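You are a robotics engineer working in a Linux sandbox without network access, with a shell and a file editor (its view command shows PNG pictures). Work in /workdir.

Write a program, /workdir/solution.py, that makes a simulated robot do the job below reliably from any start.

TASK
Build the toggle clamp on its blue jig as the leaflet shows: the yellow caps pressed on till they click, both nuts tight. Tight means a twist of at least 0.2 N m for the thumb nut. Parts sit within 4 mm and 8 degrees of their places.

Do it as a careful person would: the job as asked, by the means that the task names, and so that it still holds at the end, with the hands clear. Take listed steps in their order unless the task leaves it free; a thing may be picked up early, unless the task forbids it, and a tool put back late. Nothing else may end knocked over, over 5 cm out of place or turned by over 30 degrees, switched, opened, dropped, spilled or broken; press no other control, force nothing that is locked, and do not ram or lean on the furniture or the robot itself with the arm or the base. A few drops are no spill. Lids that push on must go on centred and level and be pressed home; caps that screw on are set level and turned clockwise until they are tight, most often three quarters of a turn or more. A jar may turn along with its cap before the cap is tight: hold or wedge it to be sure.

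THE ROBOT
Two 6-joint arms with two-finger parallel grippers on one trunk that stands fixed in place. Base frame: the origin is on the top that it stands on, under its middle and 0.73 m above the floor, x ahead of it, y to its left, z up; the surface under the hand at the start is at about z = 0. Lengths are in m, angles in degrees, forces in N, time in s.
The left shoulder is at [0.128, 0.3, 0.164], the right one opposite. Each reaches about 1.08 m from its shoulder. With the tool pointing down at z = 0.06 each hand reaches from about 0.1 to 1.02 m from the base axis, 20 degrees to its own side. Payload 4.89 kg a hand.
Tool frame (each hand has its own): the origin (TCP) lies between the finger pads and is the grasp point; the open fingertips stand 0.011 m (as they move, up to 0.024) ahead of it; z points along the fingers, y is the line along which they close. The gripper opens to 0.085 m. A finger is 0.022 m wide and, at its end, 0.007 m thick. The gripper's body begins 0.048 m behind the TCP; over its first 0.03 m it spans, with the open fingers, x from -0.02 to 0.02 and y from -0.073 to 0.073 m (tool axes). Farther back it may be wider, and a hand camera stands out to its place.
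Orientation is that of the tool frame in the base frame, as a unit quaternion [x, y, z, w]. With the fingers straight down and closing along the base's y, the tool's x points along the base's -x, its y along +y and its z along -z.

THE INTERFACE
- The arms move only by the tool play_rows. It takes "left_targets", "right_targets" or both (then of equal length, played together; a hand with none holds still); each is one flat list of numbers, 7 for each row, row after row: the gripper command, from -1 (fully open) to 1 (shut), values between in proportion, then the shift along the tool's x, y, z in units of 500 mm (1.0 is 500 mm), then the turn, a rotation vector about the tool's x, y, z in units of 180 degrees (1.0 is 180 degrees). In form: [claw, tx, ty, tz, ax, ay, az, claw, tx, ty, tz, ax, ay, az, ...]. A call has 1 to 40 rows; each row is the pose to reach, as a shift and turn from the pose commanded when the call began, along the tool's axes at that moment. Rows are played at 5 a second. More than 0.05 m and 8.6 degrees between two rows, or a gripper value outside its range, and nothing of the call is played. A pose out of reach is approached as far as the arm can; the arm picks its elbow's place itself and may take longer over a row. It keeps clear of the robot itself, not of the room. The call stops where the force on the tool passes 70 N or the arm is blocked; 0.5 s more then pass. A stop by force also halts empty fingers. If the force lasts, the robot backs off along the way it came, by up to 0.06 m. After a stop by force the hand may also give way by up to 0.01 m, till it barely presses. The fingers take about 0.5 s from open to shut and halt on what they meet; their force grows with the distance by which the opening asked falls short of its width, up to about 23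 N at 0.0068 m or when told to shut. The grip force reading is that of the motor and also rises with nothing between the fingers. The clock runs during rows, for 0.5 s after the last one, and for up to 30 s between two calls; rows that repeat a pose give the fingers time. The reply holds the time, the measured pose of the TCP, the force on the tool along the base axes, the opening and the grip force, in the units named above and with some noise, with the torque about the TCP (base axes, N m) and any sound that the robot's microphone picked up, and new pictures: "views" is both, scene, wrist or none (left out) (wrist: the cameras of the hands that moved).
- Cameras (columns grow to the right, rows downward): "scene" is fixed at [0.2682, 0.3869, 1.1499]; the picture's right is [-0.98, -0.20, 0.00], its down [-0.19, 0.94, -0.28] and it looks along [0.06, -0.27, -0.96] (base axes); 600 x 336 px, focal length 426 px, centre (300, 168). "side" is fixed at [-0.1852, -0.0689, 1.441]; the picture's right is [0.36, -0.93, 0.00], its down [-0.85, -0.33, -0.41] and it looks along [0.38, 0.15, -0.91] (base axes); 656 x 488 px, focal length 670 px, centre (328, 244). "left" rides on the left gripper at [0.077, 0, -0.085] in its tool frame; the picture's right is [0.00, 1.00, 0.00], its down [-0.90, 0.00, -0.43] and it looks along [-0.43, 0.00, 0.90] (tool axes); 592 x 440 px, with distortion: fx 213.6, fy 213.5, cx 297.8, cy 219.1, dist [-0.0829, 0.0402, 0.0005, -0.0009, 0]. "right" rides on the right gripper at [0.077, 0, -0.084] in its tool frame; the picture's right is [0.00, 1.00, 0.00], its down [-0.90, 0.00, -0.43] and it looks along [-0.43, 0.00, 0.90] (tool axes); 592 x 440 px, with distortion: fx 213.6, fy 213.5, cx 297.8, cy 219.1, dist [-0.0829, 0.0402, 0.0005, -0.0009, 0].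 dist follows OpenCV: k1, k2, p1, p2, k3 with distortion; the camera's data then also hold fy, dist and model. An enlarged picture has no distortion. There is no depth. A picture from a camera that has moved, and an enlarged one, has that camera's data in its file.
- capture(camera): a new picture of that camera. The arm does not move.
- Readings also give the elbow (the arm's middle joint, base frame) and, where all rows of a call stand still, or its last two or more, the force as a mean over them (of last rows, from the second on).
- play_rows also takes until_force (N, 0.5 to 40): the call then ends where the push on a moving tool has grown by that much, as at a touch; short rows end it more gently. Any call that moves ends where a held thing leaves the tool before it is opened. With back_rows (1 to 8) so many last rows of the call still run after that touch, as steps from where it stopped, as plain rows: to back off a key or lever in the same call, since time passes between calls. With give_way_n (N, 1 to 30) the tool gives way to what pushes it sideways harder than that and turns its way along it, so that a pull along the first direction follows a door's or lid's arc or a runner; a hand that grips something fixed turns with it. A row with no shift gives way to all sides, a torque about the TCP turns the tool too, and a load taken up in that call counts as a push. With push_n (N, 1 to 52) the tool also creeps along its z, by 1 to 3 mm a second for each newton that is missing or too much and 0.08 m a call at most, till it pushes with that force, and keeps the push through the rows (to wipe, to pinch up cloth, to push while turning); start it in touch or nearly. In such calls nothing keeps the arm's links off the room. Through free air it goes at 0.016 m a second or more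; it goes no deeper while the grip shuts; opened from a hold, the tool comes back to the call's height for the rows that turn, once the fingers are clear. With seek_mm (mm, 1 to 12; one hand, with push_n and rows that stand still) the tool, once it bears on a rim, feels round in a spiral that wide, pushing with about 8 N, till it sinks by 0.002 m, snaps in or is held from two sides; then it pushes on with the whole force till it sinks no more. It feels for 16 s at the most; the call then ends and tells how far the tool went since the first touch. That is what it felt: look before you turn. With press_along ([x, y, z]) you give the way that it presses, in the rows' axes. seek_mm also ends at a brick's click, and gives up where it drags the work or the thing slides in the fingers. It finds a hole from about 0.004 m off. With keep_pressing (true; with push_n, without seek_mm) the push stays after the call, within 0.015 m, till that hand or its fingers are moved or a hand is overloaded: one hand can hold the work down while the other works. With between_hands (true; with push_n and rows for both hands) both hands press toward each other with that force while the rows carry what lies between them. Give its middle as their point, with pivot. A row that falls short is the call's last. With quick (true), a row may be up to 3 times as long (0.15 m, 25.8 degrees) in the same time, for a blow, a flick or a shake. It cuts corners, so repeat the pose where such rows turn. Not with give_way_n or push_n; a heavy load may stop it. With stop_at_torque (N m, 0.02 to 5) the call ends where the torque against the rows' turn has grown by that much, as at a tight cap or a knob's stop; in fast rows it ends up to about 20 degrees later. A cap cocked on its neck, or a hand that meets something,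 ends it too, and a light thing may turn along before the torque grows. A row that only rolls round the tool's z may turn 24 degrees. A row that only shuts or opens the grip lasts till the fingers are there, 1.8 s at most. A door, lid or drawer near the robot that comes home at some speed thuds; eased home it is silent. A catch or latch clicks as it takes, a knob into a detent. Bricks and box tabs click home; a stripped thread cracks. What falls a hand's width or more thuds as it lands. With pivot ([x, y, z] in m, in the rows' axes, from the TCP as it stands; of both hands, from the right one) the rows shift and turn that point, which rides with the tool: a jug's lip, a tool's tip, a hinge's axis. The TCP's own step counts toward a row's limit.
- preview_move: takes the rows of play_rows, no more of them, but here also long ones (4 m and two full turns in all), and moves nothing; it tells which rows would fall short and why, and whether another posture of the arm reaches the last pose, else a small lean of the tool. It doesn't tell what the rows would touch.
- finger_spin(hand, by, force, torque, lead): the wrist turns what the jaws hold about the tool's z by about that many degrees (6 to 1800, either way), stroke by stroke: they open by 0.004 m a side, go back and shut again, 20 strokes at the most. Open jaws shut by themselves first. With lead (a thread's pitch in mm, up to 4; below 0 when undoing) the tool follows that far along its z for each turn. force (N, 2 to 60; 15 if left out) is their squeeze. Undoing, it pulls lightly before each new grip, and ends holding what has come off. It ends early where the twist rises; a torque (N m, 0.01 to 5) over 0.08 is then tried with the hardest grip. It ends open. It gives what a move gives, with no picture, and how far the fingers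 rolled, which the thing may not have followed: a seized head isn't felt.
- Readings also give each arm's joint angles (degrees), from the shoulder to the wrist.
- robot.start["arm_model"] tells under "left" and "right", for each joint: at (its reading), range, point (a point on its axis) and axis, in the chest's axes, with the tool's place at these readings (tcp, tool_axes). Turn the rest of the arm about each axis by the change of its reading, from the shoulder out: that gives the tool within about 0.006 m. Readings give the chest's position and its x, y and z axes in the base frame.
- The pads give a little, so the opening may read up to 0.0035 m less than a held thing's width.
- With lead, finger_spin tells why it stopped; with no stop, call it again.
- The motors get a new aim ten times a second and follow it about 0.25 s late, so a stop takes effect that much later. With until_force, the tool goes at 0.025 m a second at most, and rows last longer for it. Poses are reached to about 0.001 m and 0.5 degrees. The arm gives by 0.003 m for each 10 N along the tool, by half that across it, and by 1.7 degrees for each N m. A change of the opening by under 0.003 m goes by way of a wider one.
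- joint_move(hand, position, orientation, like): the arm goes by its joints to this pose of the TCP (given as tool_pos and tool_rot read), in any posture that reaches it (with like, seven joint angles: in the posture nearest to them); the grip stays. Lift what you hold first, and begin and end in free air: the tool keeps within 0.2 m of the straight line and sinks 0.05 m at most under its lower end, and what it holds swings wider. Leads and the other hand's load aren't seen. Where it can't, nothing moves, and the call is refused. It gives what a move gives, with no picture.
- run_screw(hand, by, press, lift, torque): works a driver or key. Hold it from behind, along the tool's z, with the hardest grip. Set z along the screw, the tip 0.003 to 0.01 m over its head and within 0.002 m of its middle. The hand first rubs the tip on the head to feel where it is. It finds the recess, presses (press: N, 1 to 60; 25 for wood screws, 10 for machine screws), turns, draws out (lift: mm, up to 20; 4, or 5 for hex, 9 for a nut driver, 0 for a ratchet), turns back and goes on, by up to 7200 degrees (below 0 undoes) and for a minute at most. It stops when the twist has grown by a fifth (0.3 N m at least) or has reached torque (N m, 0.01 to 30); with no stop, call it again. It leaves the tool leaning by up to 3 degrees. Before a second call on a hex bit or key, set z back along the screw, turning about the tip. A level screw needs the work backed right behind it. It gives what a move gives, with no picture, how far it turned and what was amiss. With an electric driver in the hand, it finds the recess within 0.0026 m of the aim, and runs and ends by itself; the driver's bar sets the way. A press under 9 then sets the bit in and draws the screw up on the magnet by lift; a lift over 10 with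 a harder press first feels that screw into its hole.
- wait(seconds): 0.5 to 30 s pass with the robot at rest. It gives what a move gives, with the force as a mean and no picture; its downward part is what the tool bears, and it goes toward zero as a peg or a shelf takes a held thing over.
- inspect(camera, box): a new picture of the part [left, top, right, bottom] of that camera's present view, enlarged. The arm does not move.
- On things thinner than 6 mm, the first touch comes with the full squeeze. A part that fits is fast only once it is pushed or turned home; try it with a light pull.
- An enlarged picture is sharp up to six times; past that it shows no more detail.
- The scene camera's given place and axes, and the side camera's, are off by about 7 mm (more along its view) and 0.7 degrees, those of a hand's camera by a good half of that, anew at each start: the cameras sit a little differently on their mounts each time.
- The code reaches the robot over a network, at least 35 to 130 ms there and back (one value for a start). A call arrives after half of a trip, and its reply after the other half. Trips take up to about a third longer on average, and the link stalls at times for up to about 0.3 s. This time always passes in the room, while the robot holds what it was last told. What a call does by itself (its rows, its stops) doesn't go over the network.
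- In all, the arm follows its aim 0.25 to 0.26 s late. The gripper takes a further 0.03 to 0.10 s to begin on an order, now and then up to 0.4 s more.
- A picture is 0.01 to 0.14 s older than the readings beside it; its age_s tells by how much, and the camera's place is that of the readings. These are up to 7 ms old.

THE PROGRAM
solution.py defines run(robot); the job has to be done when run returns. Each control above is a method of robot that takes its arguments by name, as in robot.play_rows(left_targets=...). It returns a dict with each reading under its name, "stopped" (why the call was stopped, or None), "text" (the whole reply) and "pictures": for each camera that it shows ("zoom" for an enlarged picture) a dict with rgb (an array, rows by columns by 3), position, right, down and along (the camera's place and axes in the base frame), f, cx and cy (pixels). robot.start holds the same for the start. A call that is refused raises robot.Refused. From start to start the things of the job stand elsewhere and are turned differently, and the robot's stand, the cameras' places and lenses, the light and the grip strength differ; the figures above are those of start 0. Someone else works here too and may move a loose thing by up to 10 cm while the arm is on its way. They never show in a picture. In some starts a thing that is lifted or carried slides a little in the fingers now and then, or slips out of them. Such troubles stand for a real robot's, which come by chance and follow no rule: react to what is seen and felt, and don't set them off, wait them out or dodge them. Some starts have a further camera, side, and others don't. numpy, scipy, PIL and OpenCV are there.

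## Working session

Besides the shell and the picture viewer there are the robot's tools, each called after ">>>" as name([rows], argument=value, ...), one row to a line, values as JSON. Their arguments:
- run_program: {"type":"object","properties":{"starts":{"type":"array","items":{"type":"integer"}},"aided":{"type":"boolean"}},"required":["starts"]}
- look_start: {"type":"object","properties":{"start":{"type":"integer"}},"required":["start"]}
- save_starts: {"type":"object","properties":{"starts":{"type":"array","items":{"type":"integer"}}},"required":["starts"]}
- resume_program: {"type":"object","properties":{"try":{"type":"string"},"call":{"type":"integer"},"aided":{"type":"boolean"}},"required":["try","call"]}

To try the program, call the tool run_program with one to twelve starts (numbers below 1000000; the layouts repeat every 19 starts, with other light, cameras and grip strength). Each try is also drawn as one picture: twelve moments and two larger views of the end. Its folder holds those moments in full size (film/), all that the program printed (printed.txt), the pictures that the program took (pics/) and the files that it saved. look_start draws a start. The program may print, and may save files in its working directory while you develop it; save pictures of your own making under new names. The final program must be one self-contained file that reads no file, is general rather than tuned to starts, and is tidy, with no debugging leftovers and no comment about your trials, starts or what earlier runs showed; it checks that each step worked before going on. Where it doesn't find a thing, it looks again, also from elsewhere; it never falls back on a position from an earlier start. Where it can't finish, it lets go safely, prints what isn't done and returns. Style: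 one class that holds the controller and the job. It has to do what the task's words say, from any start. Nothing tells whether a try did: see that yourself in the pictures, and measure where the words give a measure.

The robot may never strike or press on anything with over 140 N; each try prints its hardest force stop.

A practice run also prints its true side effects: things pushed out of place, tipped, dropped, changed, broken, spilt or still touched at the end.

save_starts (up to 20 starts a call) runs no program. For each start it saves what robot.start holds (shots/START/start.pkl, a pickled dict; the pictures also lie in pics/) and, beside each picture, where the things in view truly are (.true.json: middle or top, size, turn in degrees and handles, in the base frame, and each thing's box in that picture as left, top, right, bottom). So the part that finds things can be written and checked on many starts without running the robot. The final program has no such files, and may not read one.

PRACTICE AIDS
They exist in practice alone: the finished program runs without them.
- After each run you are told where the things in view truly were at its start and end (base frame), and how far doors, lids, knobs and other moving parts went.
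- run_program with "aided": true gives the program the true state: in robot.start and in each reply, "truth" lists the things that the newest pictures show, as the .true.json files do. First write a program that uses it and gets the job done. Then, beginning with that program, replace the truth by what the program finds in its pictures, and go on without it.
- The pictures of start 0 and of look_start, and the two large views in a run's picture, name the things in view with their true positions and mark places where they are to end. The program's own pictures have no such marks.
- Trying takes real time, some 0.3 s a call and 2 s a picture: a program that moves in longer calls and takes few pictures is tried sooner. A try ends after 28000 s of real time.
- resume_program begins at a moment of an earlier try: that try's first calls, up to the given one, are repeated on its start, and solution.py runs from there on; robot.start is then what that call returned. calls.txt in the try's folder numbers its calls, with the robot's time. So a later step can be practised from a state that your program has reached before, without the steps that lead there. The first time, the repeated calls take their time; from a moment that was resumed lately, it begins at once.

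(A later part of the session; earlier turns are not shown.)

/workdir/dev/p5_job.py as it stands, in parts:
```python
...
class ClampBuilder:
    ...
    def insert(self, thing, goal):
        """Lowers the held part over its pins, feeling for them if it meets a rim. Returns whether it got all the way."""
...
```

>>> run_program(starts=[21,22,23,26], aided=true)

```text
start 21: the program ran to its end; ended at 1080 s after 512 calls; force stops 0; side effects: none; picture: runs/021_start21/film.png
truly, at the start (base frame, m): clamp foot middle [0.213, 0.332, 0.032], turned 79.0 degrees; clamp arm middle [0.434, 0.263, 0.025], turned -116.0 degrees; short link middle [0.2, 0.013, 0.015], turned -10.0 degrees; clamp handle middle [0.517, -0.317, 0.017], turned -150.0 degrees; cover strap middle [0.259, -0.367, 0.018], turned -166.0 degrees; pivot cap middle [0.385, -0.395, 0.016], turned 61.0 degrees; pivot cap middle [0.14, -0.043, 0.006], turned 70.0 degrees; thumb nut middle [0.34, -0.291, 0.017], turned -80.0 degrees; thumb nut middle [0.48, -0.084, 0.017], turned 171.0 degrees; toggle clamp leaflet middle [0.645, 0.31, 0.133], turned -90.0 degrees; clamp jig middle [0.35, -0.03, 0.025], turned -90.0 degrees; toggle clamp kit board middle [0.373, -0.03, 0.006], turned -90.0 degrees
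truly, at the end (base frame, m): clamp foot middle [0.299, -0.038, 0.047], turned -90.0 degrees; clamp arm middle [0.35, 0.037, 0.045], turned -90.0 degrees; short link middle [0.334, -0.069, 0.045], turned -90.0 degrees; clamp handle middle [0.387, -0.085, 0.047], turned -91.0 degrees; cover strap middle [0.314, -0.037, 0.05], turned -90.0 degrees; pivot cap middle [0.355, -0.062, 0.059], turned 82.0 degrees; pivot cap middle [0.343, -0.022, 0.059], turned 52.0 degrees; thumb nut middle [0.313, -0.251, 0.017], turned -55.0 degrees; thumb nut middle [0.462, -0.22, 0.019], turned 166.0 degrees

start 22: the program ran to its end; ended at 2133 s after 848 calls; force stops 0; side effects: none; picture: runs/021_start22/film.png
truly, at the start (base frame, m): clamp foot middle [0.231, 0.335, 0.032], turned -152.0 degrees; clamp arm middle [0.386, 0.23, 0.025], turned -168.0 degrees; short link middle [0.337, 0.33, 0.025], turned 119.0 degrees; clamp handle middle [0.489, -0.26, 0.017], turned -130.0 degrees; cover strap middle [0.468, -0.085, 0.014], turned 14.0 degrees; pivot cap middle [0.22, -0.243, 0.016], turned 60.0 degrees; pivot cap middle [0.322, -0.32, 0.016], turned -23.0 degrees; thumb nut middle [0.187, -0.143, 0.017], turned 156.0 degrees; thumb nut middle [0.233, -0.333, 0.017], turned -104.0 degrees; toggle clamp leaflet middle [0.6, 0.359, 0.133], turned -89.0 degrees; toggle clamp kit board middle [0.323, 0.02, 0.006], turned -90.0 degrees; clamp jig middle [0.3, 0.02, 0.025], turned -90.0 degrees
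truly, at the end (base frame, m): clamp foot middle [0.249, 0.013, 0.047], turned -90.0 degrees; clamp arm middle [0.3, 0.087, 0.045], turned -90.0 degrees; short link middle [0.284, -0.019, 0.045], turned -91.0 degrees; clamp handle middle [0.336, -0.036, 0.047], turned -92.0 degrees; cover strap middle [0.263, 0.013, 0.05], turned -90.0 degrees; pivot cap middle [0.294, 0.028, 0.059], turned 70.0 degrees; pivot cap middle [0.305, -0.012, 0.059], turned -18.0 degrees; thumb nut middle [0.271, -0.053, 0.032], turned 11.0 degrees; thumb nut middle [0.266, -0.204, 0.022], turned 96.0 degrees

start 23: the program ran to its end; ended at 1621 s after 655 calls; force stops 0; side effects: none; picture: runs/021_start23/film.png
truly, at the start (base frame, m): clamp foot middle [0.306, 0.233, 0.032], turned 63.0 degrees; clamp arm middle [0.443, 0.284, 0.025], turned -121.0 degrees; short link middle [0.182, 0.235, 0.015], turned -47.0 degrees; clamp handle middle [0.572, -0.321, 0.012], turned -154.0 degrees; cover strap middle [0.172, -0.168, 0.008], turned 57.0 degrees; pivot cap middle [0.493, -0.107, 0.016], turned 8.0 degrees; pivot cap middle [0.157, -0.002, 0.006], turned 16.0 degrees; thumb nut middle [0.177, -0.059, 0.007], turned 17.0 degrees; thumb nut middle [0.224, -0.282, 0.017], turned 101.0 degrees; toggle clamp leaflet middle [0.645, 0.31, 0.133], turned -90.0 degrees; toggle clamp kit board middle [0.373, -0.03, 0.006], turned -90.0 degrees
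truly, at the end (base frame, m): clamp foot middle [0.298, -0.037, 0.047], turned -90.0 degrees; clamp arm middle [0.349, 0.038, 0.045], turned -90.0 degrees; short link middle [0.334, -0.068, 0.045], turned -90.0 degrees; clamp handle middle [0.386, -0.085, 0.047], turned -91.0 degrees; cover strap middle [0.312, -0.037, 0.05], turned 90.0 degrees; pivot cap middle [0.343, -0.022, 0.059], turned -17.0 degrees; pivot cap middle [0.355, -0.062, 0.059], turned 73.0 degrees; thumb nut middle [0.282, 0.19, 0.017], turned -75.0 degrees; thumb nut middle [0.345, -0.179, 0.017], turned -171.0 degrees

start 26: the program ran to its end; ended at 1204 s after 568 calls; force stops 0; side effects: none; picture: runs/021_start26/film.png
truly, at the start (base frame, m): clamp foot middle [0.223, 0.361, 0.032], turned 79.0 degrees; clamp arm middle [0.405, 0.314, 0.025], turned -66.0 degrees; short link middle [0.191, 0.007, 0.015], turned -14.0 degrees; clamp handle middle [0.55, -0.263, 0.014], turned -6.0 degrees; cover strap middle [0.537, -0.088, 0.014], turned 140.0 degrees; pivot cap middle [0.159, -0.158, 0.006], turned -25.0 degrees; pivot cap middle [0.162, 0.067, 0.006], turned -120.0 degrees; thumb nut middle [0.397, -0.32, 0.017], turned 0.0 degrees; thumb nut middle [0.26, -0.152, 0.017], turned 13.0 degrees; toggle clamp leaflet middle [0.65, 0.363, 0.133], turned -91.0 degrees; clamp jig middle [0.35, 0.02, 0.025], turned -90.0 degrees; toggle clamp kit board middle [0.373, 0.02, 0.006], turned -90.0 degrees
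truly, at the end (base frame, m): clamp foot middle [0.299, 0.011, 0.047], turned -90.0 degrees; clamp arm middle [0.35, 0.087, 0.045], turned -89.0 degrees; short link middle [0.335, -0.02, 0.045], turned -90.0 degrees; clamp handle middle [0.387, -0.035, 0.047], turned -91.0 degrees; cover strap middle [0.314, 0.011, 0.05], turned -90.0 degrees; pivot cap middle [0.344, 0.027, 0.059], turned -17.0 degrees; pivot cap middle [0.356, -0.013, 0.059], turned -146.0 degrees; thumb nut middle [0.374, -0.199, 0.017], turned 111.0 degrees; thumb nut middle [0.283, -0.201, 0.017], turned 17.0 degrees
```

```bash
cd /workdir; for s in 21 26; do echo "=== $s"; grep -v "load v\|SOUND\|verified.*True\|insert.*True\|pick .* 1 \[" runs/021_start$s/log.txt | cut -c1-150 | sed 's/  */ /g'; done
```

```text
=== 21
stock foot [213. 331.5 33.6] y79.3 t0.2; arm [434. 263.8 25.1] y-116.3 t0.7; link [200.1 13.4 14.8] y-10.3 t1.0; handle [ 517. -316.8 16. ] y
[53] t=70.9 real=160 == foot
 [60] fit v15 examine foot 1 [213.4 332.1 31.6] y79.0 t0.4 0.76 [0.77] [ 0. -0.01 1. ]
 [75] grasp foot right fits True cost 1.4 yaw -101 lean 0 w 6.0 True
 [77] DROP foot [299.53 80.13 103.73]
 [77] LOST foot [293.8 48.8 103.1] [310.1 30.8 47.6] y-137.6 t0.1
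 truth [([305.0, 73.0, 55.0], -159.0, 18)]
 [80] search v19 foot [305.2 71.9 55.6] y-158.7 t15.8
 truth [([305.0, 73.0, 55.0], -159.0, 18)]
 [83] fit v20 examine foot 1 [305.1 72.6 54.8] y-158.7 t17.0 0.76 [0.76] [0. 0.29 0.96]
 [90] grasp foot right fits True cost 2.1 yaw 21 lean 17 w 5.9 True
[99] t=207.7 real=330 == arm
 [102] fit v24 examine arm 1 [433.9 263.6 24.8] y-116.7 t0.3 0.65 [0.66] [-0.01 -0. 1. ]
 [102] fit v24 examine arm 13 [433.9 263.6 24.8] y-116.7 t0.3 0.65 [0.66] [-0.01 -0. 1. ]
 [105] fit v25 examine arm 1 [434.2 263.6 25.2] y-116.6 t0.2 0.60 [0.64 0.57] [0. 0. 1.]
 [105] fit v25 examine arm 25 [434.2 263.6 25.2] y-116.6 t0.2 0.60 [0.64 0.57] [0. 0. 1.]
 [112] grasp arm right fits True cost 0.2 yaw 22 lean 0 w 17.9 True
 [113] DROP arm [388.5 159.52 108.45]
 [113] LOST arm [364.6 91.5 108.4] [377.2 98.7 40.6] y-97.6 t0.3
 truth [([410.0, 185.0, 25.0], -108.0, 0)]
 [118] search v27 arm [409.7 185. 25.3] y-108.0 t0.6
 truth [([410.0, 185.0, 25.0], -108.0, 0)]
 [123] fit v28 examine arm 1 [409.5 185.2 24.9] y-108.0 t0.3 0.65 [0.65] [-0.01 -0. 1. ]
 [123] fit v28 examine arm 13 [409.5 185.2 24.9] y-108.0 t0.3 0.65 [0.65] [-0.01 -0. 1. ]
 truth [([410.0, 185.0, 25.0], -108.0, 0)]
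 [126] fit v29 examine arm 1 [409.7 185.1 25.3] y-108.0 t0.3 0.60 [0.65 0.56] [-0. -0. 1.]
 [126] fit v29 examine arm 25 [409.7 185.1 25.3] y-108.0 t0.3 0.60 [0.64 0.56] [-0. -0. 1.]
 [133] grasp arm right fits True cost 0.2 yaw 31 lean 1 w 18.1 True
[143] t=355.1 real=576 == link
 [146] fit v33 examine link 1 [200.5 13.3 12.8] y-9.7 t4.6 0.74 [0.84] [0.04 0.07 1. ]
 [153] grasp link right fits False cost 17.0 yaw -40 lean 0 w 7.1 True
 [164] PUT DOWN link [282.5 189.9 25.4] y-29.7 t0.0
 [167] fit v36 examine link 1 [280.7 192.9 25.3] y-26.6 t0.1 0.85 [0.85] [0. 0. 1.]
 [174] grasp link right fits True cost 6.3 yaw 81 lean 0 w 18.0 True
 [175] DROP link [331.05 6.8 110.25]
 [175] LOST link [334.6 -45.2 110.9] [334.1 -68.6 45.4] y-89.6 t0.0
 truth [([335.0, 24.0, 57.0], -76.0, 0)]
 [178] fit v38 examine link 1 [333. -65.9 32.1] y-109.2 t33.8 0.00 [0.01] [0.26 0.49 0.83]
 [178] fit v38 examine link 13 [256.3 -98.4 66.4] y130.2 t36.5 0.42 [0.48] [-0.08 -0.59 0.8 ]
 truth [([335.0, 24.0, 57.0], -76.0, 0)]
 [181] fit v39 examine link 1 [253.1 -97. 60.5] y134.0 t33.6 0.18 [0.46 0. ] [-0.05 -0.55 0.83]
 [181] fit v39 examine link 25 [208.1 -51.3 28.6] y73.4 t105.5 0.19 [0. 0.4] [-0.58 -0.77 -0.27]
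 truth [([335.0, 24.0, 57.0], -76.0, 0)]
 [186] search v40 link [340.4 27.3 44.9] y-77.0 t6.2
 truth [([335.0, 24.0, 57.0], -76.0, 0)]
 [191] fit v41 examine link 1 [335.5 23.7 56.2] y-76.2 t1.3 0.86 [0.86] [0.01 0.02 1. ]
 [198] grasp link right fits True cost 8.2 yaw 31 lean 0 w 17.8 True
[208] t=480.7 real=760 == handle
 [213] fit v45 examine handle 1 [ 517.6 -315.6 16.1] y-150.0 t0.7 0.84 [0.84] [-0. -0.01 1. ]
 [222] grasp handle right fits True cost 0.4 yaw -108 lean 1 w 21.9 True
 [223] DROP handle [ 499.8 -278.83 106.74]
 [223] LOST handle [ 474.6 -218.9 105.4] [ 484.3 -220. 15.3] y-128.0 t0.7
 truth [([514.0, -297.0, 17.0], -146.0, 0)]
 [226] search v47 handle [ 513.3 -297. 15.5] y-146.3 t4.0
 truth [([514.0, -297.0, 17.0], -146.0, 0)]
 [229] fit v48 examine handle 1 [ 514. -295.9 16.2] y-145.8 t0.7 0.82 [0.82] [-0. -0.01 1. ]
 [236] grasp handle right fits True cost 0.4 yaw -104 lean 1 w 22.2 True
[245] t=531.1 real=827 == left cap
 [248] fit v52 examine left cap 1 [139.5 -43.7 5.4] y-0.9 t0.2 0.92 [0.93] [0. 0. 1.]
 [256] grasp left cap right fits True cost 9.2 yaw -149 lean 0 w 15.4 True
 [257] DROP left cap [257.09 -17.35 107.62]
 [257] LOST left cap [318.7 -18.6 107.4] [343.3 -22.5 58.2] y0.0 t0.0
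 truth [([385.0, -395.0, 16.0], 61.0, 0), ([232.0, -19.0, 16.0], 57.0, 0)]
 [261] fit v54 examine left cap 1 [344.7 -21.4 57.7] y2.9 t35.0 0.00 [0.] [-0.28 -0.5 0.82]
 [261] fit v54 examine left cap 13 [312.9 -74.3 35.8] y62.0 t36.6 0.00 [0.09] [ 0.6 -0.03 0.8 ]
 truth [([385.0, -395.0, 16.0], 61.0, 0), ([232.0, -19.0, 16.0], 57.0, 0)]
 [264] search v55 left cap [231.9 -19.2 16.2] y-0.3 t7.3
 truth [([385.0, -395.0, 16.0], 61.0, 0), ([232.0, -19.0, 16.0], 57.0, 0)]
 [267] fit v56 examine left cap 1 [231.8 -19.7 15.8] y-1.0 t6.4 0.65 [0.66] [-0.1 -0.05 0.99]
 [267] fit v56 examine left cap 13 [232.4 -19.5 15.5] y-3.3 t0.5 0.88 [0.88] [ 0.01 -0. 1. ]
 [275] grasp left cap right fits True cost 3.4 yaw -176 lean 0 w 16.1 True
[285] t=612.9 real=934 == right cap
 [288] fit v60 examine right cap 1 [ 384.9 -394.4 14.9] y3.6 t0.5 0.89 [0.9] [-0. 0.01 1. ]
 [295] grasp right cap right fits True cost 3.4 yaw 108 lean 0 w 15.8 True
 [297] DROP right cap [ 393.2 -150.33 109.27]
 [297] LOST right cap [371. -93.3 110.6] [354.4 -62.7 58.2] y0.0 t0.0
 truth [([396.0, -162.0, 31.0], 54.0, 0), ([343.0, -23.0, 59.0], 53.0, 0)]
 [300] fit v62 examine right cap 1 [351.5 -62.8 44.7] y-13.3 t31.1 0.00 [0.] [-0.2 0.48 0.86]
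 [300] fit v62 examine right cap 13 [327.4 -79.4 34. ] y167.6 t106.0 0.42 [0.42] [-0.11 0.96 -0.28]
 truth [([396.0, -162.0, 31.0], 54.0, 0), ([343.0, -23.0, 59.0], 53.0, 0)]
 [303] fit v63 examine right cap 1 [323.5 -78.9 31.8] y170.4 t111.9 0.22 [0.29 0.25] [-0.27 0.89 -0.37]
 [303] fit v63 examine right cap 25 [309.5 -90.2 66.7] y77.9 t166.8 0.24 [0.04 0.46] [-0.22 0.06 -0.97]
 truth [([396.0, -162.0, 31.0], 54.0, 0), ([343.0, -23.0, 59.0], 53.0, 0)]
 [306] search v64 right cap [ 395.6 -161.8 30.5] y0.6 t3.3
 truth [([396.0, -162.0, 31.0], 54.0, 0), ([343.0, -23.0, 59.0], 53.0, 0)]
 [309] fit v65 examine right cap 1 [ 395.5 -161.6 30.8] y2.1 t0.4 0.91 [0.91] [-0.01 -0. 1. ]
 [318] grasp right cap right fits True cost 3.5 yaw -149 lean 0 w 15.9 True
[328] t=698.1 real=1055 == strap
 [338] fit v69 examine strap 1 [ 258.6 -366.8 18.9] y-166.2 t0.5 0.88 [0.88] [0.01 0.01 1. ]
 [345] grasp strap left fits True cost 2.4 yaw -166 lean 1 w 18.7 True
 [347] DROP strap [ 304.03 -217.12 114.09]
 [347] LOST strap [ 308. -197.8 115.7] [ 311.5 -200. 18.4] y-34.0 t0.6
 truth [([308.0, -226.0, 18.0], -53.0, 0)]
 [352] search v71 strap [ 308.2 -226.4 17.3] y126.7 t1.5
 truth [([308.0, -226.0, 18.0], -53.0, 0)]
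 [357] fit v72 examine strap 1 [ 307.9 -226.1 18.5] y-53.2 t0.8 0.83 [0.83] [-0. 0.01 1. ]
 [364] grasp strap left fits True cost 2.6 yaw -53 lean 1 w 18.8 True
 [366] DROP strap [ 314.38 -136.06 113.42]
 [366] LOST strap [ 315.4 -117.8 113.7] [ 319.4 -115.6 33.1] y29.8 t0.4
 truth [([319.0, -141.0, 33.0], 9.0, 0)]
 [369] search v74 strap [ 318.6 -141. 33.5] y8.7 t1.2
 truth [([319.0, -141.0, 33.0], 9.0, 0)]
 [372] fit v75 examine strap 1 [ 318.5 -140.8 33.5] y-171.4 t0.6 0.86 [0.86] [ 0. -0.01 1. ]
 [380] grasp strap left fits True cost 6.2 yaw -171 lean 1 w 18.8 True
[391] t=812.2 real=1243 == left nut
 [394] fit v79 examine left nut 1 [479.7 -83.5 15.9] y-0.3 t5.9 0.92 [0.94] [-0.06 0.08 0.99]
 [407] grasp left nut left fits True cost 1.6 yaw -38 lean 1 w 25.1 True
 [408] DROP left nut [454.21 -74.71 109.18]
 [408] LOST left nut [403.8 -52.4 110.5] [403.6 -52.2 32. ] y-4.7 t0.3
 truth [([340.0, -291.0, 17.0], -80.0, 0), ([479.0, -80.0, 17.0], -173.0, 0)]
 [411] search v82 left nut [479.7 -80.5 15.8] y0.2 t2.0
 truth [([340.0, -291.0, 17.0], -80.0, 0), ([479.0, -80.0, 17.0], -173.0, 0)]
 [414] fit v83 examine left nut 1 [479.3 -80.2 16.6] y5.4 t0.4 0.93 [0.93] [0.01 0. 1. ]
 [421] grasp left nut left fits True cost 1.7 yaw -140 lean 0 w 24.6 True
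 [422] DROP left nut [420.27 -58.08 108.78]
 [422] LOST left nut [364.9 -31.8 107.6] [364.9 -31.9 32. ] y-16.8 t0.4
 truth [([340.0, -291.0, 17.0], -80.0, 0), ([439.0, -68.0, 32.0], 170.0, 0)]
 [425] search v85 left nut [439.5 -68.6 30.5] y0.5 t7.9
 truth [([340.0, -291.0, 17.0], -80.0, 0), ([439.0, -68.0, 32.0], 170.0, 0)]
 [428] fit v86 examine left nut 1 [439.4 -67.8 31.9] y1.5 t1.0 0.87 [0.87] [0.01 0.01 1. ]
 [436] grasp left nut left fits True cost 2.2 yaw 93 lean 0 w 24.8 True
 [445] PUT DOWN left nut [ 463.3 -219.8 17. ] y0.0 t0.0
 nut recovered
[445] t=906.8 real=1401 == right nut
 [448] fit v89 examine right nut 1 [ 339.7 -291.2 17. ] y-179.6 t0.6 0.88 [0.88] [ 0.01 -0.01 1. ]
 [455] grasp right nut left fits True cost 1.6 yaw -5 lean 1 w 24.6 True
 [456] DROP right nut [ 324.86 -135.83 109.49]
 [456] LOST right nut [312.3 -75.9 109.7] [313.3 -75.3 65.2] y0.0 t0.0
 truth [([328.0, -158.0, 32.0], -64.0, 0), ([462.0, -220.0, 19.0], 166.0, 0)]
 [459] fit v91 examine right nut 1 [312. -69.7 44.4] y-175.0 t12.8 0.16 [0.16] [0.08 0.21 0.98]
 [459] fit v91 examine right nut 13 [349.6 -73.6 69.9] y75.3 t88.1 0.47 [0.47] [-0.04 1. 0.03]
 truth [([328.0, -158.0, 32.0], -64.0, 0), ([462.0, -220.0, 19.0], 166.0, 0)]
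 [462] fit v92 examine right nut 1 [353.2 -69.2 58.6] y76.4 t78.0 0.32 [0.51 0.13] [0.01 0.98 0.21]
 [462] fit v92 examine right nut 25 [351.6 -67.4 58.7] y92.6 t80.2 0.26 [0.35 0.18] [-0.06 0.98 0.17]
 truth [([328.0, -158.0, 32.0], -64.0, 0), ([462.0, -220.0, 19.0], 166.0, 0)]
 [465] search v93 right nut [ 327.9 -158.8 30.2] y0.2 t3.2
 truth [([328.0, -158.0, 32.0], -64.0, 0), ([462.0, -220.0, 19.0], 166.0, 0)]
 [468] fit v94 examine right nut 1 [ 327.3 -158. 31.7] y-0.7 t0.6 0.86 [0.86] [-0.01 -0.01 1. ]
 [475] grasp right nut left fits True cost 1.6 yaw 30 lean 1 w 25.7 True
 [476] DROP right nut [ 327.23 -158.05 109.58]
 [476] LOST right nut [ 318. -103. 108.9] [313.3 -75.3 65.2] y0.0 t0.0
 truth [([327.0, -157.0, 32.0], -69.0, 0), ([462.0, -220.0, 19.0], 166.0, 0)]
 [480] fit v96 examine right nut 1 [317.9 -82.8 71.9] y-3.6 t24.2 0.04 [0.04] [-0.38 -0.16 0.91]
 [480] fit v96 examine right nut 13 [269.2 -82.3 65.7] y-96.0 t27.0 0.43 [0.47] [-0.13 0.44 0.89]
 truth [([327.0, -157.0, 32.0], -69.0, 0), ([462.0, -220.0, 19.0], 166.0, 0)]
 [484] fit v97 examine right nut 1 [269.9 -82.4 66.8] y-98.0 t27.7 0.16 [0.49 0.02] [-0.16 0.44 0.89]
 [484] fit v97 examine right nut 25 [ 322.5 -155.5 39.4] y117.9 t119.7 0.24 [0.09 0.4 ] [ 0.33 0.81 -0.49]
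 truth [([327.0, -157.0, 32.0], -69.0, 0), ([462.0, -220.0, 19.0], 166.0, 0)]
 [487] search v98 right nut [ 328.2 -157.5 30.4] y0.5 t1.2
 truth [([327.0, -157.0, 32.0], -69.0, 0), ([462.0, -220.0, 19.0], 166.0, 0)]
 [490] fit v99 examine right nut 1 [ 327.4 -157.4 32. ] y-6.4 t0.7 0.87 [0.87] [ 0. -0.01 1. ]
 [500] grasp right nut left fits True cost 1.6 yaw 78 lean 1 w 24.3 True
 [509] PUT DOWN right nut [ 313.3 -250.1 17. ] y0.0 t0.0
 nut recovered
Not done: left nut, right nut.
end 512 1079.6 1667 cpu 419
=== 26
stock foot [223.3 360.6 33.5] y79.6 t0.5; arm [404.9 315. 23.7] y-65.9 t1.1; link [190.8 6.7 15.5] y-14.3 t0.5; handle [ 549. -263.4 14.9] y-
[58] t=73.7 real=204 == foot
 [65] fit v15 examine foot 1 [223. 361.5 31.8] y79.5 t0.4 0.78 [0.78] [ 0. -0.01 1. ]
 [72] grasp foot right fits True cost 0.9 yaw -100 lean 0 w 6.0 True
 [74] DROP foot [280.67 139.25 103.02]
 [74] LOST foot [280.5 110.6 103.1] [294. 90.6 47.7] y-145.6 t0.2
 truth [([285.0, 126.0, 47.0], -168.0, 0)]
 [77] search v17 foot [284.6 126.6 46.4] y-167.9 t1.1
 truth [([285.0, 126.0, 47.0], -168.0, 0)]
 [80] fit v18 examine foot 1 [284.4 126.2 47. ] y-167.7 t0.4 0.73 [0.74] [ 0. -0. 1.]
 [87] grasp foot right fits True cost 0.4 yaw 12 lean 0 w 5.9 True
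[96] t=188.6 real=344 == arm
 [99] fit v22 examine arm 1 [404.9 313.9 25.4] y-66.0 t0.4 0.71 [0.71] [-0. -0. 1.]
 [106] grasp arm right fits True cost 0.1 yaw 73 lean 0 w 18.1 True
 [107] DROP arm [383.76 236.52 109.54]
 [107] LOST arm [365.7 169. 109.1] [375.5 179.5 40.7] y-79.7 t0.4
 truth [([395.0, 281.0, 25.0], -70.0, 0)]
 [112] search v24 arm [395. 281.8 24.6] y-69.9 t0.1
 truth [([395.0, 281.0, 25.0], -70.0, 0)]
 [117] fit v25 examine arm 1 [395. 281.3 25.3] y-69.7 t0.3 0.76 [0.76] [-0. 0. 1.]
 [124] grasp arm right fits True cost 0.1 yaw 69 lean 0 w 17.8 True
[134] t=249.4 real=432 == link
 [139] fit v29 examine link 1 [190.5 7.1 15.4] y-14.0 t0.1 0.88 [0.88] [0. 0. 1.]
 [146] grasp link right fits True cost 10.4 yaw 93 lean 0 w 18.3 True
 [147] DROP link [289.28 -7.02 110.97]
 [147] LOST link [318.3 -16.9 109.9] [333.8 -18.7 45.4] y-89.7 t0.0
 truth [([308.0, -18.0, 39.0], -109.0, 90)]
 [150] fit v31 examine link 1 [332. -21.4 36.3] y-78.5 t162.1 0.05 [0.06] [ 0.23 0.21 -0.95]
 [150] fit v31 examine link 13 [308. -18. 38.7] y-109.3 t90.1 0.80 [0.8] [-0.96 -0.3 -0. ]
 [160] grasp link right fits False cost 32.9 yaw 161 lean 15 w 61.6 True
 [171] PUT DOWN link [ 343.1 -200. 25.3] y-31.8 t0.0
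 truth [([336.0, -197.0, 25.0], -31.0, 0)]
 [174] fit v35 examine link 1 [ 337. -198.2 21. ] y-37.0 t6.5 0.36 [0.45] [-0.1 -0.06 0.99]
 [174] fit v35 examine link 13 [ 336.2 -197.3 25.1] y-31.0 t0.1 0.86 [0.86] [-0. -0. 1.]
 [181] grasp link right fits True cost 6.3 yaw 76 lean 0 w 17.9 True
 [188] SEEK 36.1, 89.7, 22.0] | right_elbow: [0.1253, -0.3582, 0.5798] | right joints allow a turn about the tool's z of: [150.0, -190.0] | the righ
[193] t=407.1 real=685 == handle
 [198] fit v39 examine handle 1 [ 549.5 -264. 13. ] y-6.2 t5.5 0.86 [0.86] [-0.09 -0.01 1. ]
 [205] grasp handle right fits True cost 2.0 yaw 36 lean 5 w 22.1 True
 [207] DROP handle [420.54 -74.23 112.17]
 [207] LOST handle [382.6 -40.7 114.2] [385.1 -34.3 47. ] y-90.7 t0.0
 truth [([461.0, -50.0, 28.0], -11.0, 170)]
 [212] fit v41 examine handle 1 [383.8 -37.9 47.5] y-88.6 t14.5 0.00 [0.] [-0.12 0.22 0.97]
 [212] fit v41 examine handle 13 [460.7 -47.9 27. ] y-11.1 t170.2 0.66 [0.66] [-0.17 0.04 -0.99]
 truth [([461.0, -50.0, 28.0], -11.0, 170)]
 [215] fit v42 examine handle 1 [460.5 -48.6 28. ] y-11.0 t169.6 0.60 [0.57 0.63] [-0.18 0.04 -0.98]
 [215] fit v42 examine handle 25 [460.5 -48.6 28. ] y-11.0 t169.6 0.60 [0.57 0.63] [-0.18 0.04 -0.98]
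 [222] grasp handle right fits False cost 48.7 yaw -46 lean 40 w 22.1 True
 [232] PUT DOWN handle [462.7 300.1 17. ] y35.2 t0.0
 truth [([475.0, 253.0, 17.0], 61.0, 0)]
 [236] fit v45 examine handle 1 [461.8 301.2 16.9] y37.7 t8.9 0.04 [0.04] [-0.11 0.11 0.99]
 [236] fit v45 examine handle 13 [476.5 251.5 14.8] y61.1 t1.0 0.78 [0.78] [-0.01 -0.01 1. ]
 [243] grasp handle right fits True cost 0.9 yaw 103 lean 1 w 21.8 True
[253] t=554.9 real=907 == left cap
 [256] fit v49 examine left cap 1 [ 159.2 -157.4 5. ] y2.2 t0.6 0.89 [0.91] [-0.01 0.01 1. ]
 [263] grasp left cap right fits True cost 3.4 yaw 30 lean 0 w 16.2 True
 [264] DROP left cap [230.35 -67.93 109.52]
 [264] LOST left cap [273.8 -26.8 108.7] [273.8 -26.7 31.3] y179.7 t0.2
 truth [([222.0, -80.0, 16.0], -26.0, 0), ([162.0, 67.0, 6.0], -120.0, 0)]
 [269] search v51 left cap [221.2 -79.7 16.2] y1.3 t3.1
 truth [([222.0, -80.0, 16.0], -26.0, 0), ([162.0, 67.0, 6.0], -120.0, 0)]
 [274] fit v52 examine left cap 1 [221.9 -80. 15.2] y0.3 t0.2 0.95 [0.96] [-0. -0. 1.]
 [287] grasp left cap right fits True cost 3.4 yaw 81 lean 0 w 15.6 True
[297] t=612.9 real=996 == right cap
 [300] fit v58 examine right cap 1 [162.5 66.6 5.2] y-0.6 t0.3 0.93 [0.94] [ 0. -0.01 1. ]
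 [307] grasp right cap right fits True cost 3.4 yaw -23 lean 0 w 16.2 True
 [308] DROP right cap [242.75 44.41 108.75]
 [308] LOST right cap [319.7 10.4 108. ] [319.2 10.7 31.3] y1.6 t0.5
 truth [([343.0, 27.0, 59.0], -17.0, 0), ([214.0, 52.0, 16.0], -128.0, 0)]
 [311] search v60 right cap [213. 52. 16.6] y0.2 t8.5
 truth [([343.0, 27.0, 59.0], -17.0, 0), ([214.0, 52.0, 16.0], -128.0, 0)]
 [314] fit v61 examine right cap 1 [213.4 52.3 16.1] y14.8 t0.1 0.86 [0.86] [0. 0. 1.]
 [321] grasp right cap right fits True cost 3.4 yaw 19 lean 0 w 15.8 True
[331] t=663.1 real=1076 == strap
 [336] fit v65 examine strap 1 [537.7 -86.4 14.7] y-41.6 t8.5 0.85 [0.85] [-0.14 -0.04 0.99]
 [343] grasp strap right fits True cost 2.8 yaw 138 lean 8 w 19.4 True
 [344] DROP strap [430.14 -25.49 118.53]
 [344] LOST strap [370. -8.3 119.9] [368.5 -2.2 34.4] y-78.3 t2.0
 truth [([457.0, -35.0, 27.0], 119.0, 12)]
 [349] search v67 strap [459.4 -34.7 25. ] y117.3 t13.3
 truth [([457.0, -35.0, 27.0], 119.0, 12)]
 [352] fit v68 examine strap 1 [461.8 -33.2 23.9] y116.3 t22.1 0.41 [0.61] [ 0.08 -0.37 0.93]
 [352] fit v68 examine strap 13 [457.4 -34.7 27.6] y119.0 t11.9 0.85 [0.85] [ 0.2 -0.05 0.98]
 [359] grasp strap right fits True cost 9.0 yaw -61 lean 12 w 19.1 True
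 [360] DROP strap [453.18 -30.01 127.69]
 [360] LOST strap [439.1 -23.1 128.5] [457.2 -34.9 28.1] y119.0 t12.0
 truth [([456.0, -30.0, 27.0], 119.0, 12)]
 [365] fit v70 examine strap 1 [461.2 -34.2 31.5] y123.1 t157.4 0.33 [0.37] [ 0.38 -0.02 -0.92]
 [365] fit v70 examine strap 13 [456.3 -29.8 27.6] y118.7 t12.0 0.83 [0.84] [0.2 0.04 0.98]
 [372] grasp strap right fits True cost 8.7 yaw -61 lean 12 w 18.6 True
 [379] SEEK ] | the right tool went since the first touch: [-0.0003, -0.0011, -0.0001] | chest position: [0.0, 0.0001, 0.1642] | chest axes: [[1.0, 
 [379] STOP play_rows stopped in row 3 (right hand): it sank and bears again, or is held from two sides; the commanded pose is now t
[384] t=805.1 real=1354 == left nut
 [387] fit v74 examine left nut 1 [ 259.9 -151.9 17.1] y-1.7 t0.8 0.83 [0.83] [-0.01 0. 1. ]
 [394] grasp left nut right fits True cost 1.6 yaw -1 lean 0 w 25.9 True
 [395] DROP left nut [289.21 -68.39 110.31]
 [395] LOST left nut [305. -10.6 109.9] [305.1 -10.8 32. ] y-0.3 t0.1
 truth [([397.0, -320.0, 17.0], 0.0, 0), ([280.0, -101.0, 32.0], 7.0, 0)]
 [398] search v76 left nut [ 280.2 -102.8 31.9] y-2.1 t14.4
 truth [([397.0, -320.0, 17.0], 0.0, 0), ([280.0, -101.0, 32.0], 7.0, 0)]
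 [401] fit v77 examine left nut 1 [ 283.3 -101.8 30. ] y-0.2 t24.5 0.53 [0.61] [ 0.41 -0.06 0.91]
 [401] fit v77 examine left nut 13 [ 279.7 -101.3 31.7] y7.5 t0.6 0.84 [0.85] [-0.01 -0. 1. ]
 [408] grasp left nut right fits True cost 1.6 yaw -15 lean 1 w 25.6 True
 [409] DROP left nut [288.87 -72. 108.93]
 [409] LOST left nut [303.2 -9.6 110. ] [303.1 -9.8 32.1] y6.3 t0.9
 truth [([397.0, -320.0, 17.0], 0.0, 0), ([283.0, -90.0, 32.0], 12.0, 0)]
 [414] search v79 left nut [283.8 -91.8 30.6] y0.7 t14.4
 truth [([397.0, -320.0, 17.0], 0.0, 0), ([283.0, -90.0, 32.0], 12.0, 0)]
 [417] fit v80 examine left nut 1 [282.7 -89.4 32. ] y-179.2 t0.5 0.84 [0.84] [0.01 0. 1. ]
 [427] grasp left nut right fits True cost 1.7 yaw 25 lean 0 w 25.5 True
 [440] PUT DOWN left nut [ 283.1 -200.1 17. ] y-180.0 t0.0
 nut recovered
[440] t=896.4 real=1501 == right nut
 [443] fit v84 examine right nut 1 [ 396.7 -319.9 16.5] y2.4 t0.4 0.91 [0.91] [-0. -0.01 1. ]
 [450] grasp right nut right fits True cost 1.5 yaw 128 lean 0 w 25.5 True
 [451] DROP right nut [ 373.78 -132.05 108.94]
 [451] LOST right nut [346.4 -76.4 108.1] [346.5 -76.5 32. ] y1.7 t0.2
 truth [([360.0, -136.0, 22.0], -51.0, 90), ([283.0, -201.0, 17.0], 17.0, 0)]
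 [456] search v86 right nut [ 360.1 -136.7 24.1] y129.0 t92.2
 NO PLAN right nut [ 360.1 -136.7 24.1] y129.0 t92.2
 truth [([360.0, -136.0, 22.0], -51.0, 90), ([283.0, -201.0, 17.0], 17.0, 0)]
 [461] fit v87 examine right nut 1 [ 360.9 -134.9 20.4] y126.9 t84.3 0.48 [0.51] [-0.03 0.99 0.1 ]
 [461] fit v87 examine right nut 13 [ 361.2 -135.8 22.1] y126.1 t83.9 0.42 [0.43] [-0.03 0.99 0.11]
 truth [([360.0, -136.0, 22.0], -51.0, 90), ([283.0, -201.0, 17.0], 17.0, 0)]
 [464] fit v88 examine right nut 1 [ 361.2 -135.9 22.6] y126.9 t83.3 0.45 [0.51 0.39] [-0.18 0.98 0.12]
 [464] fit v88 examine right nut 25 [ 361.2 -135.9 22.5] y134.4 t83.6 0.44 [0.52 0.36] [0.68 0.72 0.11]
 [474] grasp right nut right fits False cost 38.8 yaw -142 lean 16 w 24.2 True
 [479] STOP play_rows stopped in row 17 (right hand): the held thing left the tool; the commanded pose is now the measured one
 [479] LOST right nut [ 373. -212.8 118. ] [ 375.9 -190.5 23.2] y-176.1 t72.0
 [479] PUT DOWN right nut [ 375.9 -190.5 23.2] y-176.1 t72.0
 truth [([382.0, -226.0, 17.0], 64.0, 180), ([283.0, -201.0, 17.0], 17.0, 0)]
 [482] search v92 right nut [ 382. -227.3 18.4] y0.8 t17.7
 truth [([382.0, -226.0, 17.0], 64.0, 180), ([283.0, -201.0, 17.0], 17.0, 0)]
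 [486] fit v93 examine right nut 1 [ 382.3 -226.2 17.1] y9.9 t179.5 0.62 [0.62] [ 0.01 -0. -1. ]
 [486] fit v93 examine right nut 13 [ 382.3 -226.2 17.2] y0.9 t179.5 0.63 [0.63] [ 0.01 -0. -1. ]
 truth [([382.0, -226.0, 17.0], 64.0, 180), ([283.0, -201.0, 17.0], 17.0, 0)]
 [490] fit v94 examine right nut 1 [ 382.2 -226.2 17. ] y1.1 t179.6 0.65 [0.62 0.68] [ 0. -0.01 -1. ]
 [490] fit v94 examine right nut 25 [ 382.2 -226.2 17. ] y1.0 t179.5 0.65 [0.62 0.68] [ 0. -0.01 -1. ]
 truth [([382.0, -226.0, 17.0], 64.0, 180), ([283.0, -201.0, 17.0], 17.0, 0)]
 [496] search v96 right nut [ 382. -226.2 19.9] y1.3 t15.3
 truth [([382.0, -226.0, 17.0], 64.0, 180), ([283.0, -201.0, 17.0], 17.0, 0)]
 [499] fit v97 examine right nut 1 [ 382.1 -226.2 16.9] y-6.6 t179.7 0.69 [0.69] [-0. -0. -1.]
 [506] grasp right nut right fits False cost 74.3 yaw -3 lean 30 w 25.0 True
 [517] PUT DOWN right nut [ 373.1 -230. 17. ] y-146.9 t0.0
 truth [([392.0, -233.0, 17.0], 79.0, 0), ([283.0, -201.0, 17.0], 17.0, 0)]
 [521] fit v100 examine right nut 1 [ 377.5 -231.8 19. ] y-148.8 t15.1 0.06 [0.06] [-0.24 0.11 0.97]
 [521] fit v100 examine right nut 13 [ 392.4 -232.3 17.7] y0.5 t0.5 0.75 [0.76] [-0. 0.01 1. ]
 [528] grasp right nut right fits True cost 1.6 yaw -89 lean 1 w 25.1 True
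 [529] DROP right nut [ 357.92 -101.66 111.25]
 [529] LOST right nut [327.4 -48.2 110.4] [312.6 -25.4 65.2] y0.0 t0.0
 truth [([368.0, -127.0, 20.0], 109.0, 39), ([283.0, -201.0, 17.0], 17.0, 0)]
 [532] fit v102 examine right nut 1 [311.2 -26.4 69.8] y-1.5 t13.1 0.08 [0.08] [0.23 0.03 0.97]
 [532] fit v102 examine right nut 13 [316.6 -24.1 74.3] y-163.3 t85.3 0.45 [0.45] [ 0.21 -0.98 0.08]
 truth [([368.0, -127.0, 20.0], 109.0, 39), ([283.0, -201.0, 17.0], 17.0, 0)]
 [535] fit v103 examine right nut 1 [315.3 -25.6 75.5] y-159.8 t81.9 0.19 [0.37 0. ] [ 0.36 -0.92 0.14]
 [535] fit v103 examine right nut 25 [329.5 -15. 52.1] y72.7 t87.0 0.29 [0.12 0.45] [-0.13 0.99 0.05]
 truth [([368.0, -127.0, 20.0], 109.0, 39), ([283.0, -201.0, 17.0], 17.0, 0)]
 [540] search v104 right nut [ 368.1 -126.1 21.9] y-1.8 t40.8
 truth [([368.0, -127.0, 20.0], 109.0, 39), ([283.0, -201.0, 17.0], 17.0, 0)]
 [546] fit v105 examine right nut 1 [ 367.7 -126.7 19.8] y-10.4 t38.7 0.92 [0.93] [-0.1 0.62 0.78]
 [555] grasp right nut right fits True cost 12.2 yaw -95 lean 39 w 25.5 True
 [564] PUT DOWN right nut [ 373.1 -200. 17. ] y-0.0 t0.0
 nut recovered
Not done: left nut, right nut.
end 568 1203.5 1928 cpu 532
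```

```bash
cd /workdir; cat > dev/lg2 <<'E'
#!/bin/sh
# lg2 RUN START [from-pattern] : compact log; keeps only the last fit of each look
sed -n "/${3:-.}/,/${4:-^end}/p" /workdir/runs/$1_start$2/log.txt | grep -v "SOUND\|verified.*True\|insert.*True\|^stock foot\|SEEK\|LOST\|load v.* True 0.[6-9]" | sed 's/  */ /g; s/\[ /[/g; s/\.0\b//g' | awk '/^ truth/{if($0==t)next; t=$0} {k=$1" "$2" "$3; if(p!="" && !(k==pk && $2=="fit")) print p; p=$0; pk=k} END{print p}' | grep -v "fit v.* \(pick\|examine\) .* 1 .* t[0-9]\(\.[0-9]\)\? 0\.[7-9][0-9] \[" | cut -c1-${5:-140}
E
chmod +x dev/lg2; dev/lg2 021 23
```

```text
[55] t=75.9 real=155 == foot
 [65] grasp foot left fits True cost 0.8 yaw -117 lean 0 w 6 True
 [66] DROP foot [331.96 155.44 103.44]
 truth [([310, 156, 40], 113, 8)]
 [69] search v17 foot [309.4 156.1 39.8] y113 t7.2
 [72] fit v18 examine foot 13 [309.5 156.5 40.3] y112.9 t7.9 0.67 [0.67] [-0.13 0.05 0.99]
 [78] fit v20 pick foot 1 [309.8 156.5 39.8] y112.9 t8.2 0.66 [0.6 0.75 0.66] [-0.13 0.06 0.99]
 [82] grasp foot left fits True cost 1.6 yaw -67 lean 8 w 6.2 True
[92] t=202 real=321 == arm
 [95] fit v23 examine arm 13 [443. 284.6 24.6] y-121.2 t1.1 0.60 [0.61] [-0.02 -0.01 1. ]
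 [98] fit v24 examine arm 25 [443.2 284.5 25. ] y-121 t0.5 0.59 [0.6 0.61] [-0. -0.01 1. ]
 [101] fit v25 pick arm 1 [443.3 284.6 25. ] y-121 t0.2 0.65 [0.59 0.61 0.77] [0. -0. 1.]
 [105] grasp arm left fits True cost 0.2 yaw 18 lean 0 w 18.2 True
 [106] DROP arm [388.77 111.07 107.76]
 truth [([415, 144, 34], -105, 8)]
 [109] fit v26 examine arm 13 [415.3 144.2 30.9] y-104.7 t9 0.67 [0.72] [0.15 -0.04 0.99]
 [119] grasp arm left fits True cost 0.9 yaw 34 lean 9 w 18 True
[129] t=314.5 real=500 == link
 [139] grasp link left fits False cost 19.2 yaw 132 lean 15 w 7.6 True
 [148] PUT DOWN link [282.8 250. 25.3] y-60 t0
 [158] grasp link left fits True cost 6.1 yaw 47 lean 0 w 17.9 True
 [159] DROP link [334.07 100.23 109.86]
 truth [([327, 120, 25], -98, 0)]
 [162] search v36 link [326.5 119.3 24.9] y-97.8 t4.8
 [172] grasp link left fits False cost 17 yaw 82 lean 0 w 7.9 True
 [181] PUT DOWN link [342.8 190. 25.3] y-90 t0
 truth [([344, 189, 25], -90, 0)]
 [191] grasp link left fits True cost 6 yaw 17 lean 0 w 17.8 True
[201] t=441 real=668 == handle
 [216] grasp handle right fits True cost 1.1 yaw -113 lean 8 w 22 True
 [217] DROP handle [475.88 -170.06 115.07]
 truth [([468, -157, 21], -121, 32)]
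 [222] search v46 handle [467. -155.3 20.6] y-121.4 t32.4
 [225] fit v47 examine handle 1 [466.8 -155.1 21.1] y-121.6 t32.3 0.75 [0.75] [0.34 -0.42 0.85]
 [228] fit v48 pick handle 1 [467.2 -155.4 21.1] y-121.7 t31.1 0.77 [0.68 0.86] [0.32 -0.4 0.86]
 [232] grasp handle right fits True cost 6 yaw -84 lean 31 w 22.1 True
[241] t=514.6 real=772 == left cap
 [251] grasp left cap right fits True cost 4 yaw -117 lean 0 w 16 True
 [252] DROP left cap [445.06 -71.93 110.1 ]
 truth [([465, -87, 16], 6, 0), ([157, -2, 6], 16, 0)]
 [255] search v53 left cap [464.6 -88.5 16.9] y-2.6 t14.9
 [268] grasp left cap right fits True cost 6.2 yaw 22 lean 0 w 15.9 True
[278] t=569.8 real=848 == right cap
 [288] grasp right cap right fits True cost 4.7 yaw 129 lean 0 w 15.6 True
 [289] DROP right cap [223.95 -11.28 110.14]
 truth [([343, -22, 59], -17, 0), ([171, 65, 6], 58, 0)]
 [292] search v61 right cap [170.3 66.1 5.6] y0 t1.6
 [302] grasp right cap right fits True cost 3.5 yaw -136 lean 0 w 15.9 True
[314] t=630.7 real=939 == strap
 [324] grasp strap right fits True cost 2.4 yaw 57 lean 1 w 18.8 True
 [325] DROP strap [211.51 -124.12 112.97]
 truth [([186, -137, 10], 99, 90)]
 [328] search v68 strap [185.7 -132.8 11.3] y-81.2 t101.9
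 [331] fit v69 examine strap 13 [182. -138.1 13. ] y-78.9 t144.1 0.44 [0.46] [-0.1 0.58 -0.81]
 [334] fit v70 examine strap 25 [186.4 -136.9 15.7] y96.9 t89.5 0.45 [0.34 0.57] [0.17 -0.99 0.01]
 [337] fit v71 pick strap 1 [185.2 -136.5 9.6] y99.2 t92.2 0.64 [0.64 0.63 0.67] [0. -1. -0.04]
 [340] fit v72 pick strap 1 [185.2 -136.4 10.5] y99.2 t90.9 0.70 [0.64 0.58 0.9 ] [0.02 -1. -0.02]
 [343] fit v73 pick strap 1 [185. -135.2 11.5] y99.2 t90.8 0.66 [0.66 0.59 0.84] [0.02 -1. -0.01]
 [347] grasp strap right fits False cost 30.2 yaw -81 lean 14 w 6 True
 [356] PUT DOWN strap [342.8 -280. 18.3] y94.1 t0
 truth [([321, -283, 18], 97, 180)]
 [359] fit v75 examine strap 13 [319.9 -282.2 18.3] y95.1 t165.2 0.38 [0.46] [-0.09 0.24 -0.97]
 [362] fit v76 examine strap 25 [320.4 -282.5 17.1] y96.5 t179.7 0.53 [0.62 0.48] [-0. 0.01 -1. ]
 [366] fit v77 pick strap 1 [320.4 -282.4 17.8] y96.5 t178.9 0.59 [0.65 0.44 0.69] [0. -0.02 -1. ]
 [370] grasp strap right fits False cost 51.5 yaw 95 lean 45 w 18.8 True
 [380] PUT DOWN strap [342.8 -280. 18.3] y-148.6 t0
 truth [([378, -261, 18], -157, 0)]
 [384] fit v79 examine strap 13 [378. -261.1 18.4] y-157.1 t0.5 0.83 [0.83] [-0.01 0. 1. ]
 [391] grasp strap right fits True cost 2.7 yaw -157 lean 0 w 19 True
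 [393] DROP strap [364.54 -147.3 112.98]
 truth [([371, -156, 27], -36, 13)]
 [396] search v81 strap [370.3 -156.8 26.6] y-35.6 t11.1
 [399] fit v82 examine strap 13 [372. -154.4 26.8] y143.1 t24.4 0.59 [0.61] [0.16 -0.38 0.91]
 [402] fit v83 examine strap 1 [370.5 -156.6 27.3] y144.3 t12.9 0.81 [0.86 0.77] [0.2 -0.09 0.97]
 [405] fit v84 pick strap 1 [370.5 -156.6 27.3] y144.3 t12.8 0.84 [0.86 0.76 0.9 ] [0.2 -0.09 0.98]
 [409] grasp strap right fits True cost 6.7 yaw -36 lean 13 w 18.7 True
[420] t=938.8 real=1465 == left nut
 [433] grasp left nut left fits True cost 1.9 yaw -51 lean 1 w 25.4 True
 [434] DROP left nut [311.66 -195.94 107.56]
 truth [([177, -59, 7], 17, 0), ([345, -179, 17], -171, 180)]
 [437] search v89 left nut [344.8 -180.8 18.8] y1.2 t19
 [440] fit v90 examine left nut 1 [344.6 -179.2 17.3] y1.2 t179.5 0.71 [0.71] [-0. -0.01 -1. ]
 [443] fit v91 pick left nut 1 [344.7 -179.1 16.8] y3.7 t179.8 0.52 [0.68 0.36] [0. -0. -1.]
 [446] search v92 left nut [344.1 -179.8 16.8] y-1.7 t14.9
 [449] fit v93 examine left nut 13 [344.6 -179.3 17.1] y35.1 t179.6 0.74 [0.74] [-0. -0.01 -1. ]
 [452] fit v94 pick left nut 1 [344.7 -179.2 16.8] y35.8 t179.6 0.52 [0.73 0.31] [-0. -0.01 -1. ]
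 [455] search v95 left nut [344.1 -179.9 16.8] y-0.1 t15.9
 [458] fit v96 examine left nut 1 [344.3 -179.3 17.1] y-1.6 t179.5 0.70 [0.7] [-0.01 -0. -1. ]
 [461] fit v97 pick left nut 1 [344.5 -179.2 16.7] y177.6 t179.5 0.40 [0.69 0.11] [0.01 0. -1. ]
 [466] search v98 left nut [338.2 -71.2 61.2] y-88 t94.2
 [469] fit v99 examine left nut 13 [332.8 -62.1 60.1] y-149.9 t73.9 0.41 [0.41] [-0.04 -0.96 0.28]
 [472] fit v100 examine left nut 25 [331.9 -69.5 49.9] y69.6 t120.9 0.27 [0.2 0.34] [0.44 0.74 -0.51]
stock left nut [177.4 -59.1 7.6] y1.3 t1.1; right nut [232.7 -3.5 23.1] y-116.6 t71
 [504] grasp left nut right fits True cost 1.5 yaw 180 lean 0 w 25.5 True
 [505] DROP left nut [176.57 -58.93 108.95]
 truth [([172, 32, 7], -69, 0), ([345, -179, 17], -171, 180)]
 [508] search v109 left nut [171.9 32. 7.4] y-0.2 t0.6
 [525] grasp left nut right fits True cost 1.6 yaw -25 lean 1 w 25.4 True
 [534] PUT DOWN left nut [282.8 190. 17. ] y-180 t0
 nut recovered
[534] t=1247.8 real=1934 == right nut
 [537] fit v115 examine right nut 13 [231.9 -22.8 19.5] y-96.2 t48.3 0.34 [0.35] [-0.01 0.75 0.67]
 [540] fit v116 examine right nut 25 [219.2 -32.7 19.1] y-20.2 t16.3 0.29 [0.19 0.38] [-0.06 -0.27 0.96]
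 [545] search v117 right nut [221.9 -29.1 17.6] y0.5 t4.2
 [550] fit v118 examine right nut 13 [224.4 9. 24.8] y-97.4 t84.1 0.72 [0.73] [-0.78 0.62 0.1 ]
 [553] fit v119 pick right nut 1 [224.4 7.4 24.9] y-97.7 t84.1 0.31 [0.69 0. ] [-0.8 0.6 0.1]
 [556] search v120 right nut [222.9 -27.7 17.8] y0.8 t9.1
 [559] fit v121 examine right nut 13 [224.3 11.4 20.7] y-102.7 t83.8 0.70 [0.73] [-0.9 0.43 0.11]
 [562] fit v122 pick right nut 1 [225. 8.7 22. ] y93.6 t91.8 0.13 [0.27 0. ] [-0.9 0.44 -0.03]
 [565] search v123 right nut [226.1 -28. 18.2] y-1 t8.8
 [568] fit v124 examine right nut 13 [222.4 8.8 25.8] y-90.3 t91.5 0.67 [0.7] [0.2 0.98 -0.03]
 [571] fit v125 examine right nut 25 [222.5 9.8 20.9] y-90.3 t91.5 0.24 [0.55 0.02] [0.19 0.98 -0.03]
stock left nut [281.9 189.9 16.5] y-0.3 t1.1; right nut [225.7 -80.7 24.7] y76.9 t110.8
 [599] fit v132 examine right nut 13 [228.2 -73.3 18.2] y-84.2 t135.7 0.16 [0.2] [-0.03 -0.7 -0.72]
stock left nut [281.7 188.9 16.5] y-1 t4.2; right nut [225.7 -27.6 17.9] y-2 t9
 [622] fit v139 examine right nut 13 [222.6 -72.7 19.6] y-90.1 t94.7 0.44 [0.49] [-0.05 -1. -0.08]
 [625] fit v140 examine right nut 25 [222.9 -69.6 23.2] y-89.4 t95 0.23 [0.45 0. ] [0.02 -1. -0.09]
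stock left nut [282.6 188.9 17.1] y-0 t4.5; right nut [227.2 -81.3 22.7] y77.9 t114.8
 [648] fit v147 examine right nut 13 [222.6 -88.1 23.9] y90.3 t90.6 0.51 [0.52] [0.4 -0.91 -0.01]
 [652] fit v148 examine right nut 25 [228.4 -79.3 23.2] y-110.1 t68.8 0.25 [0.04 0.45] [-0.66 0.66 0.36]
FAILED the right nut was not found
Not done: left nut, right nut.
end 655 1620.5 2548 cpu 908
```

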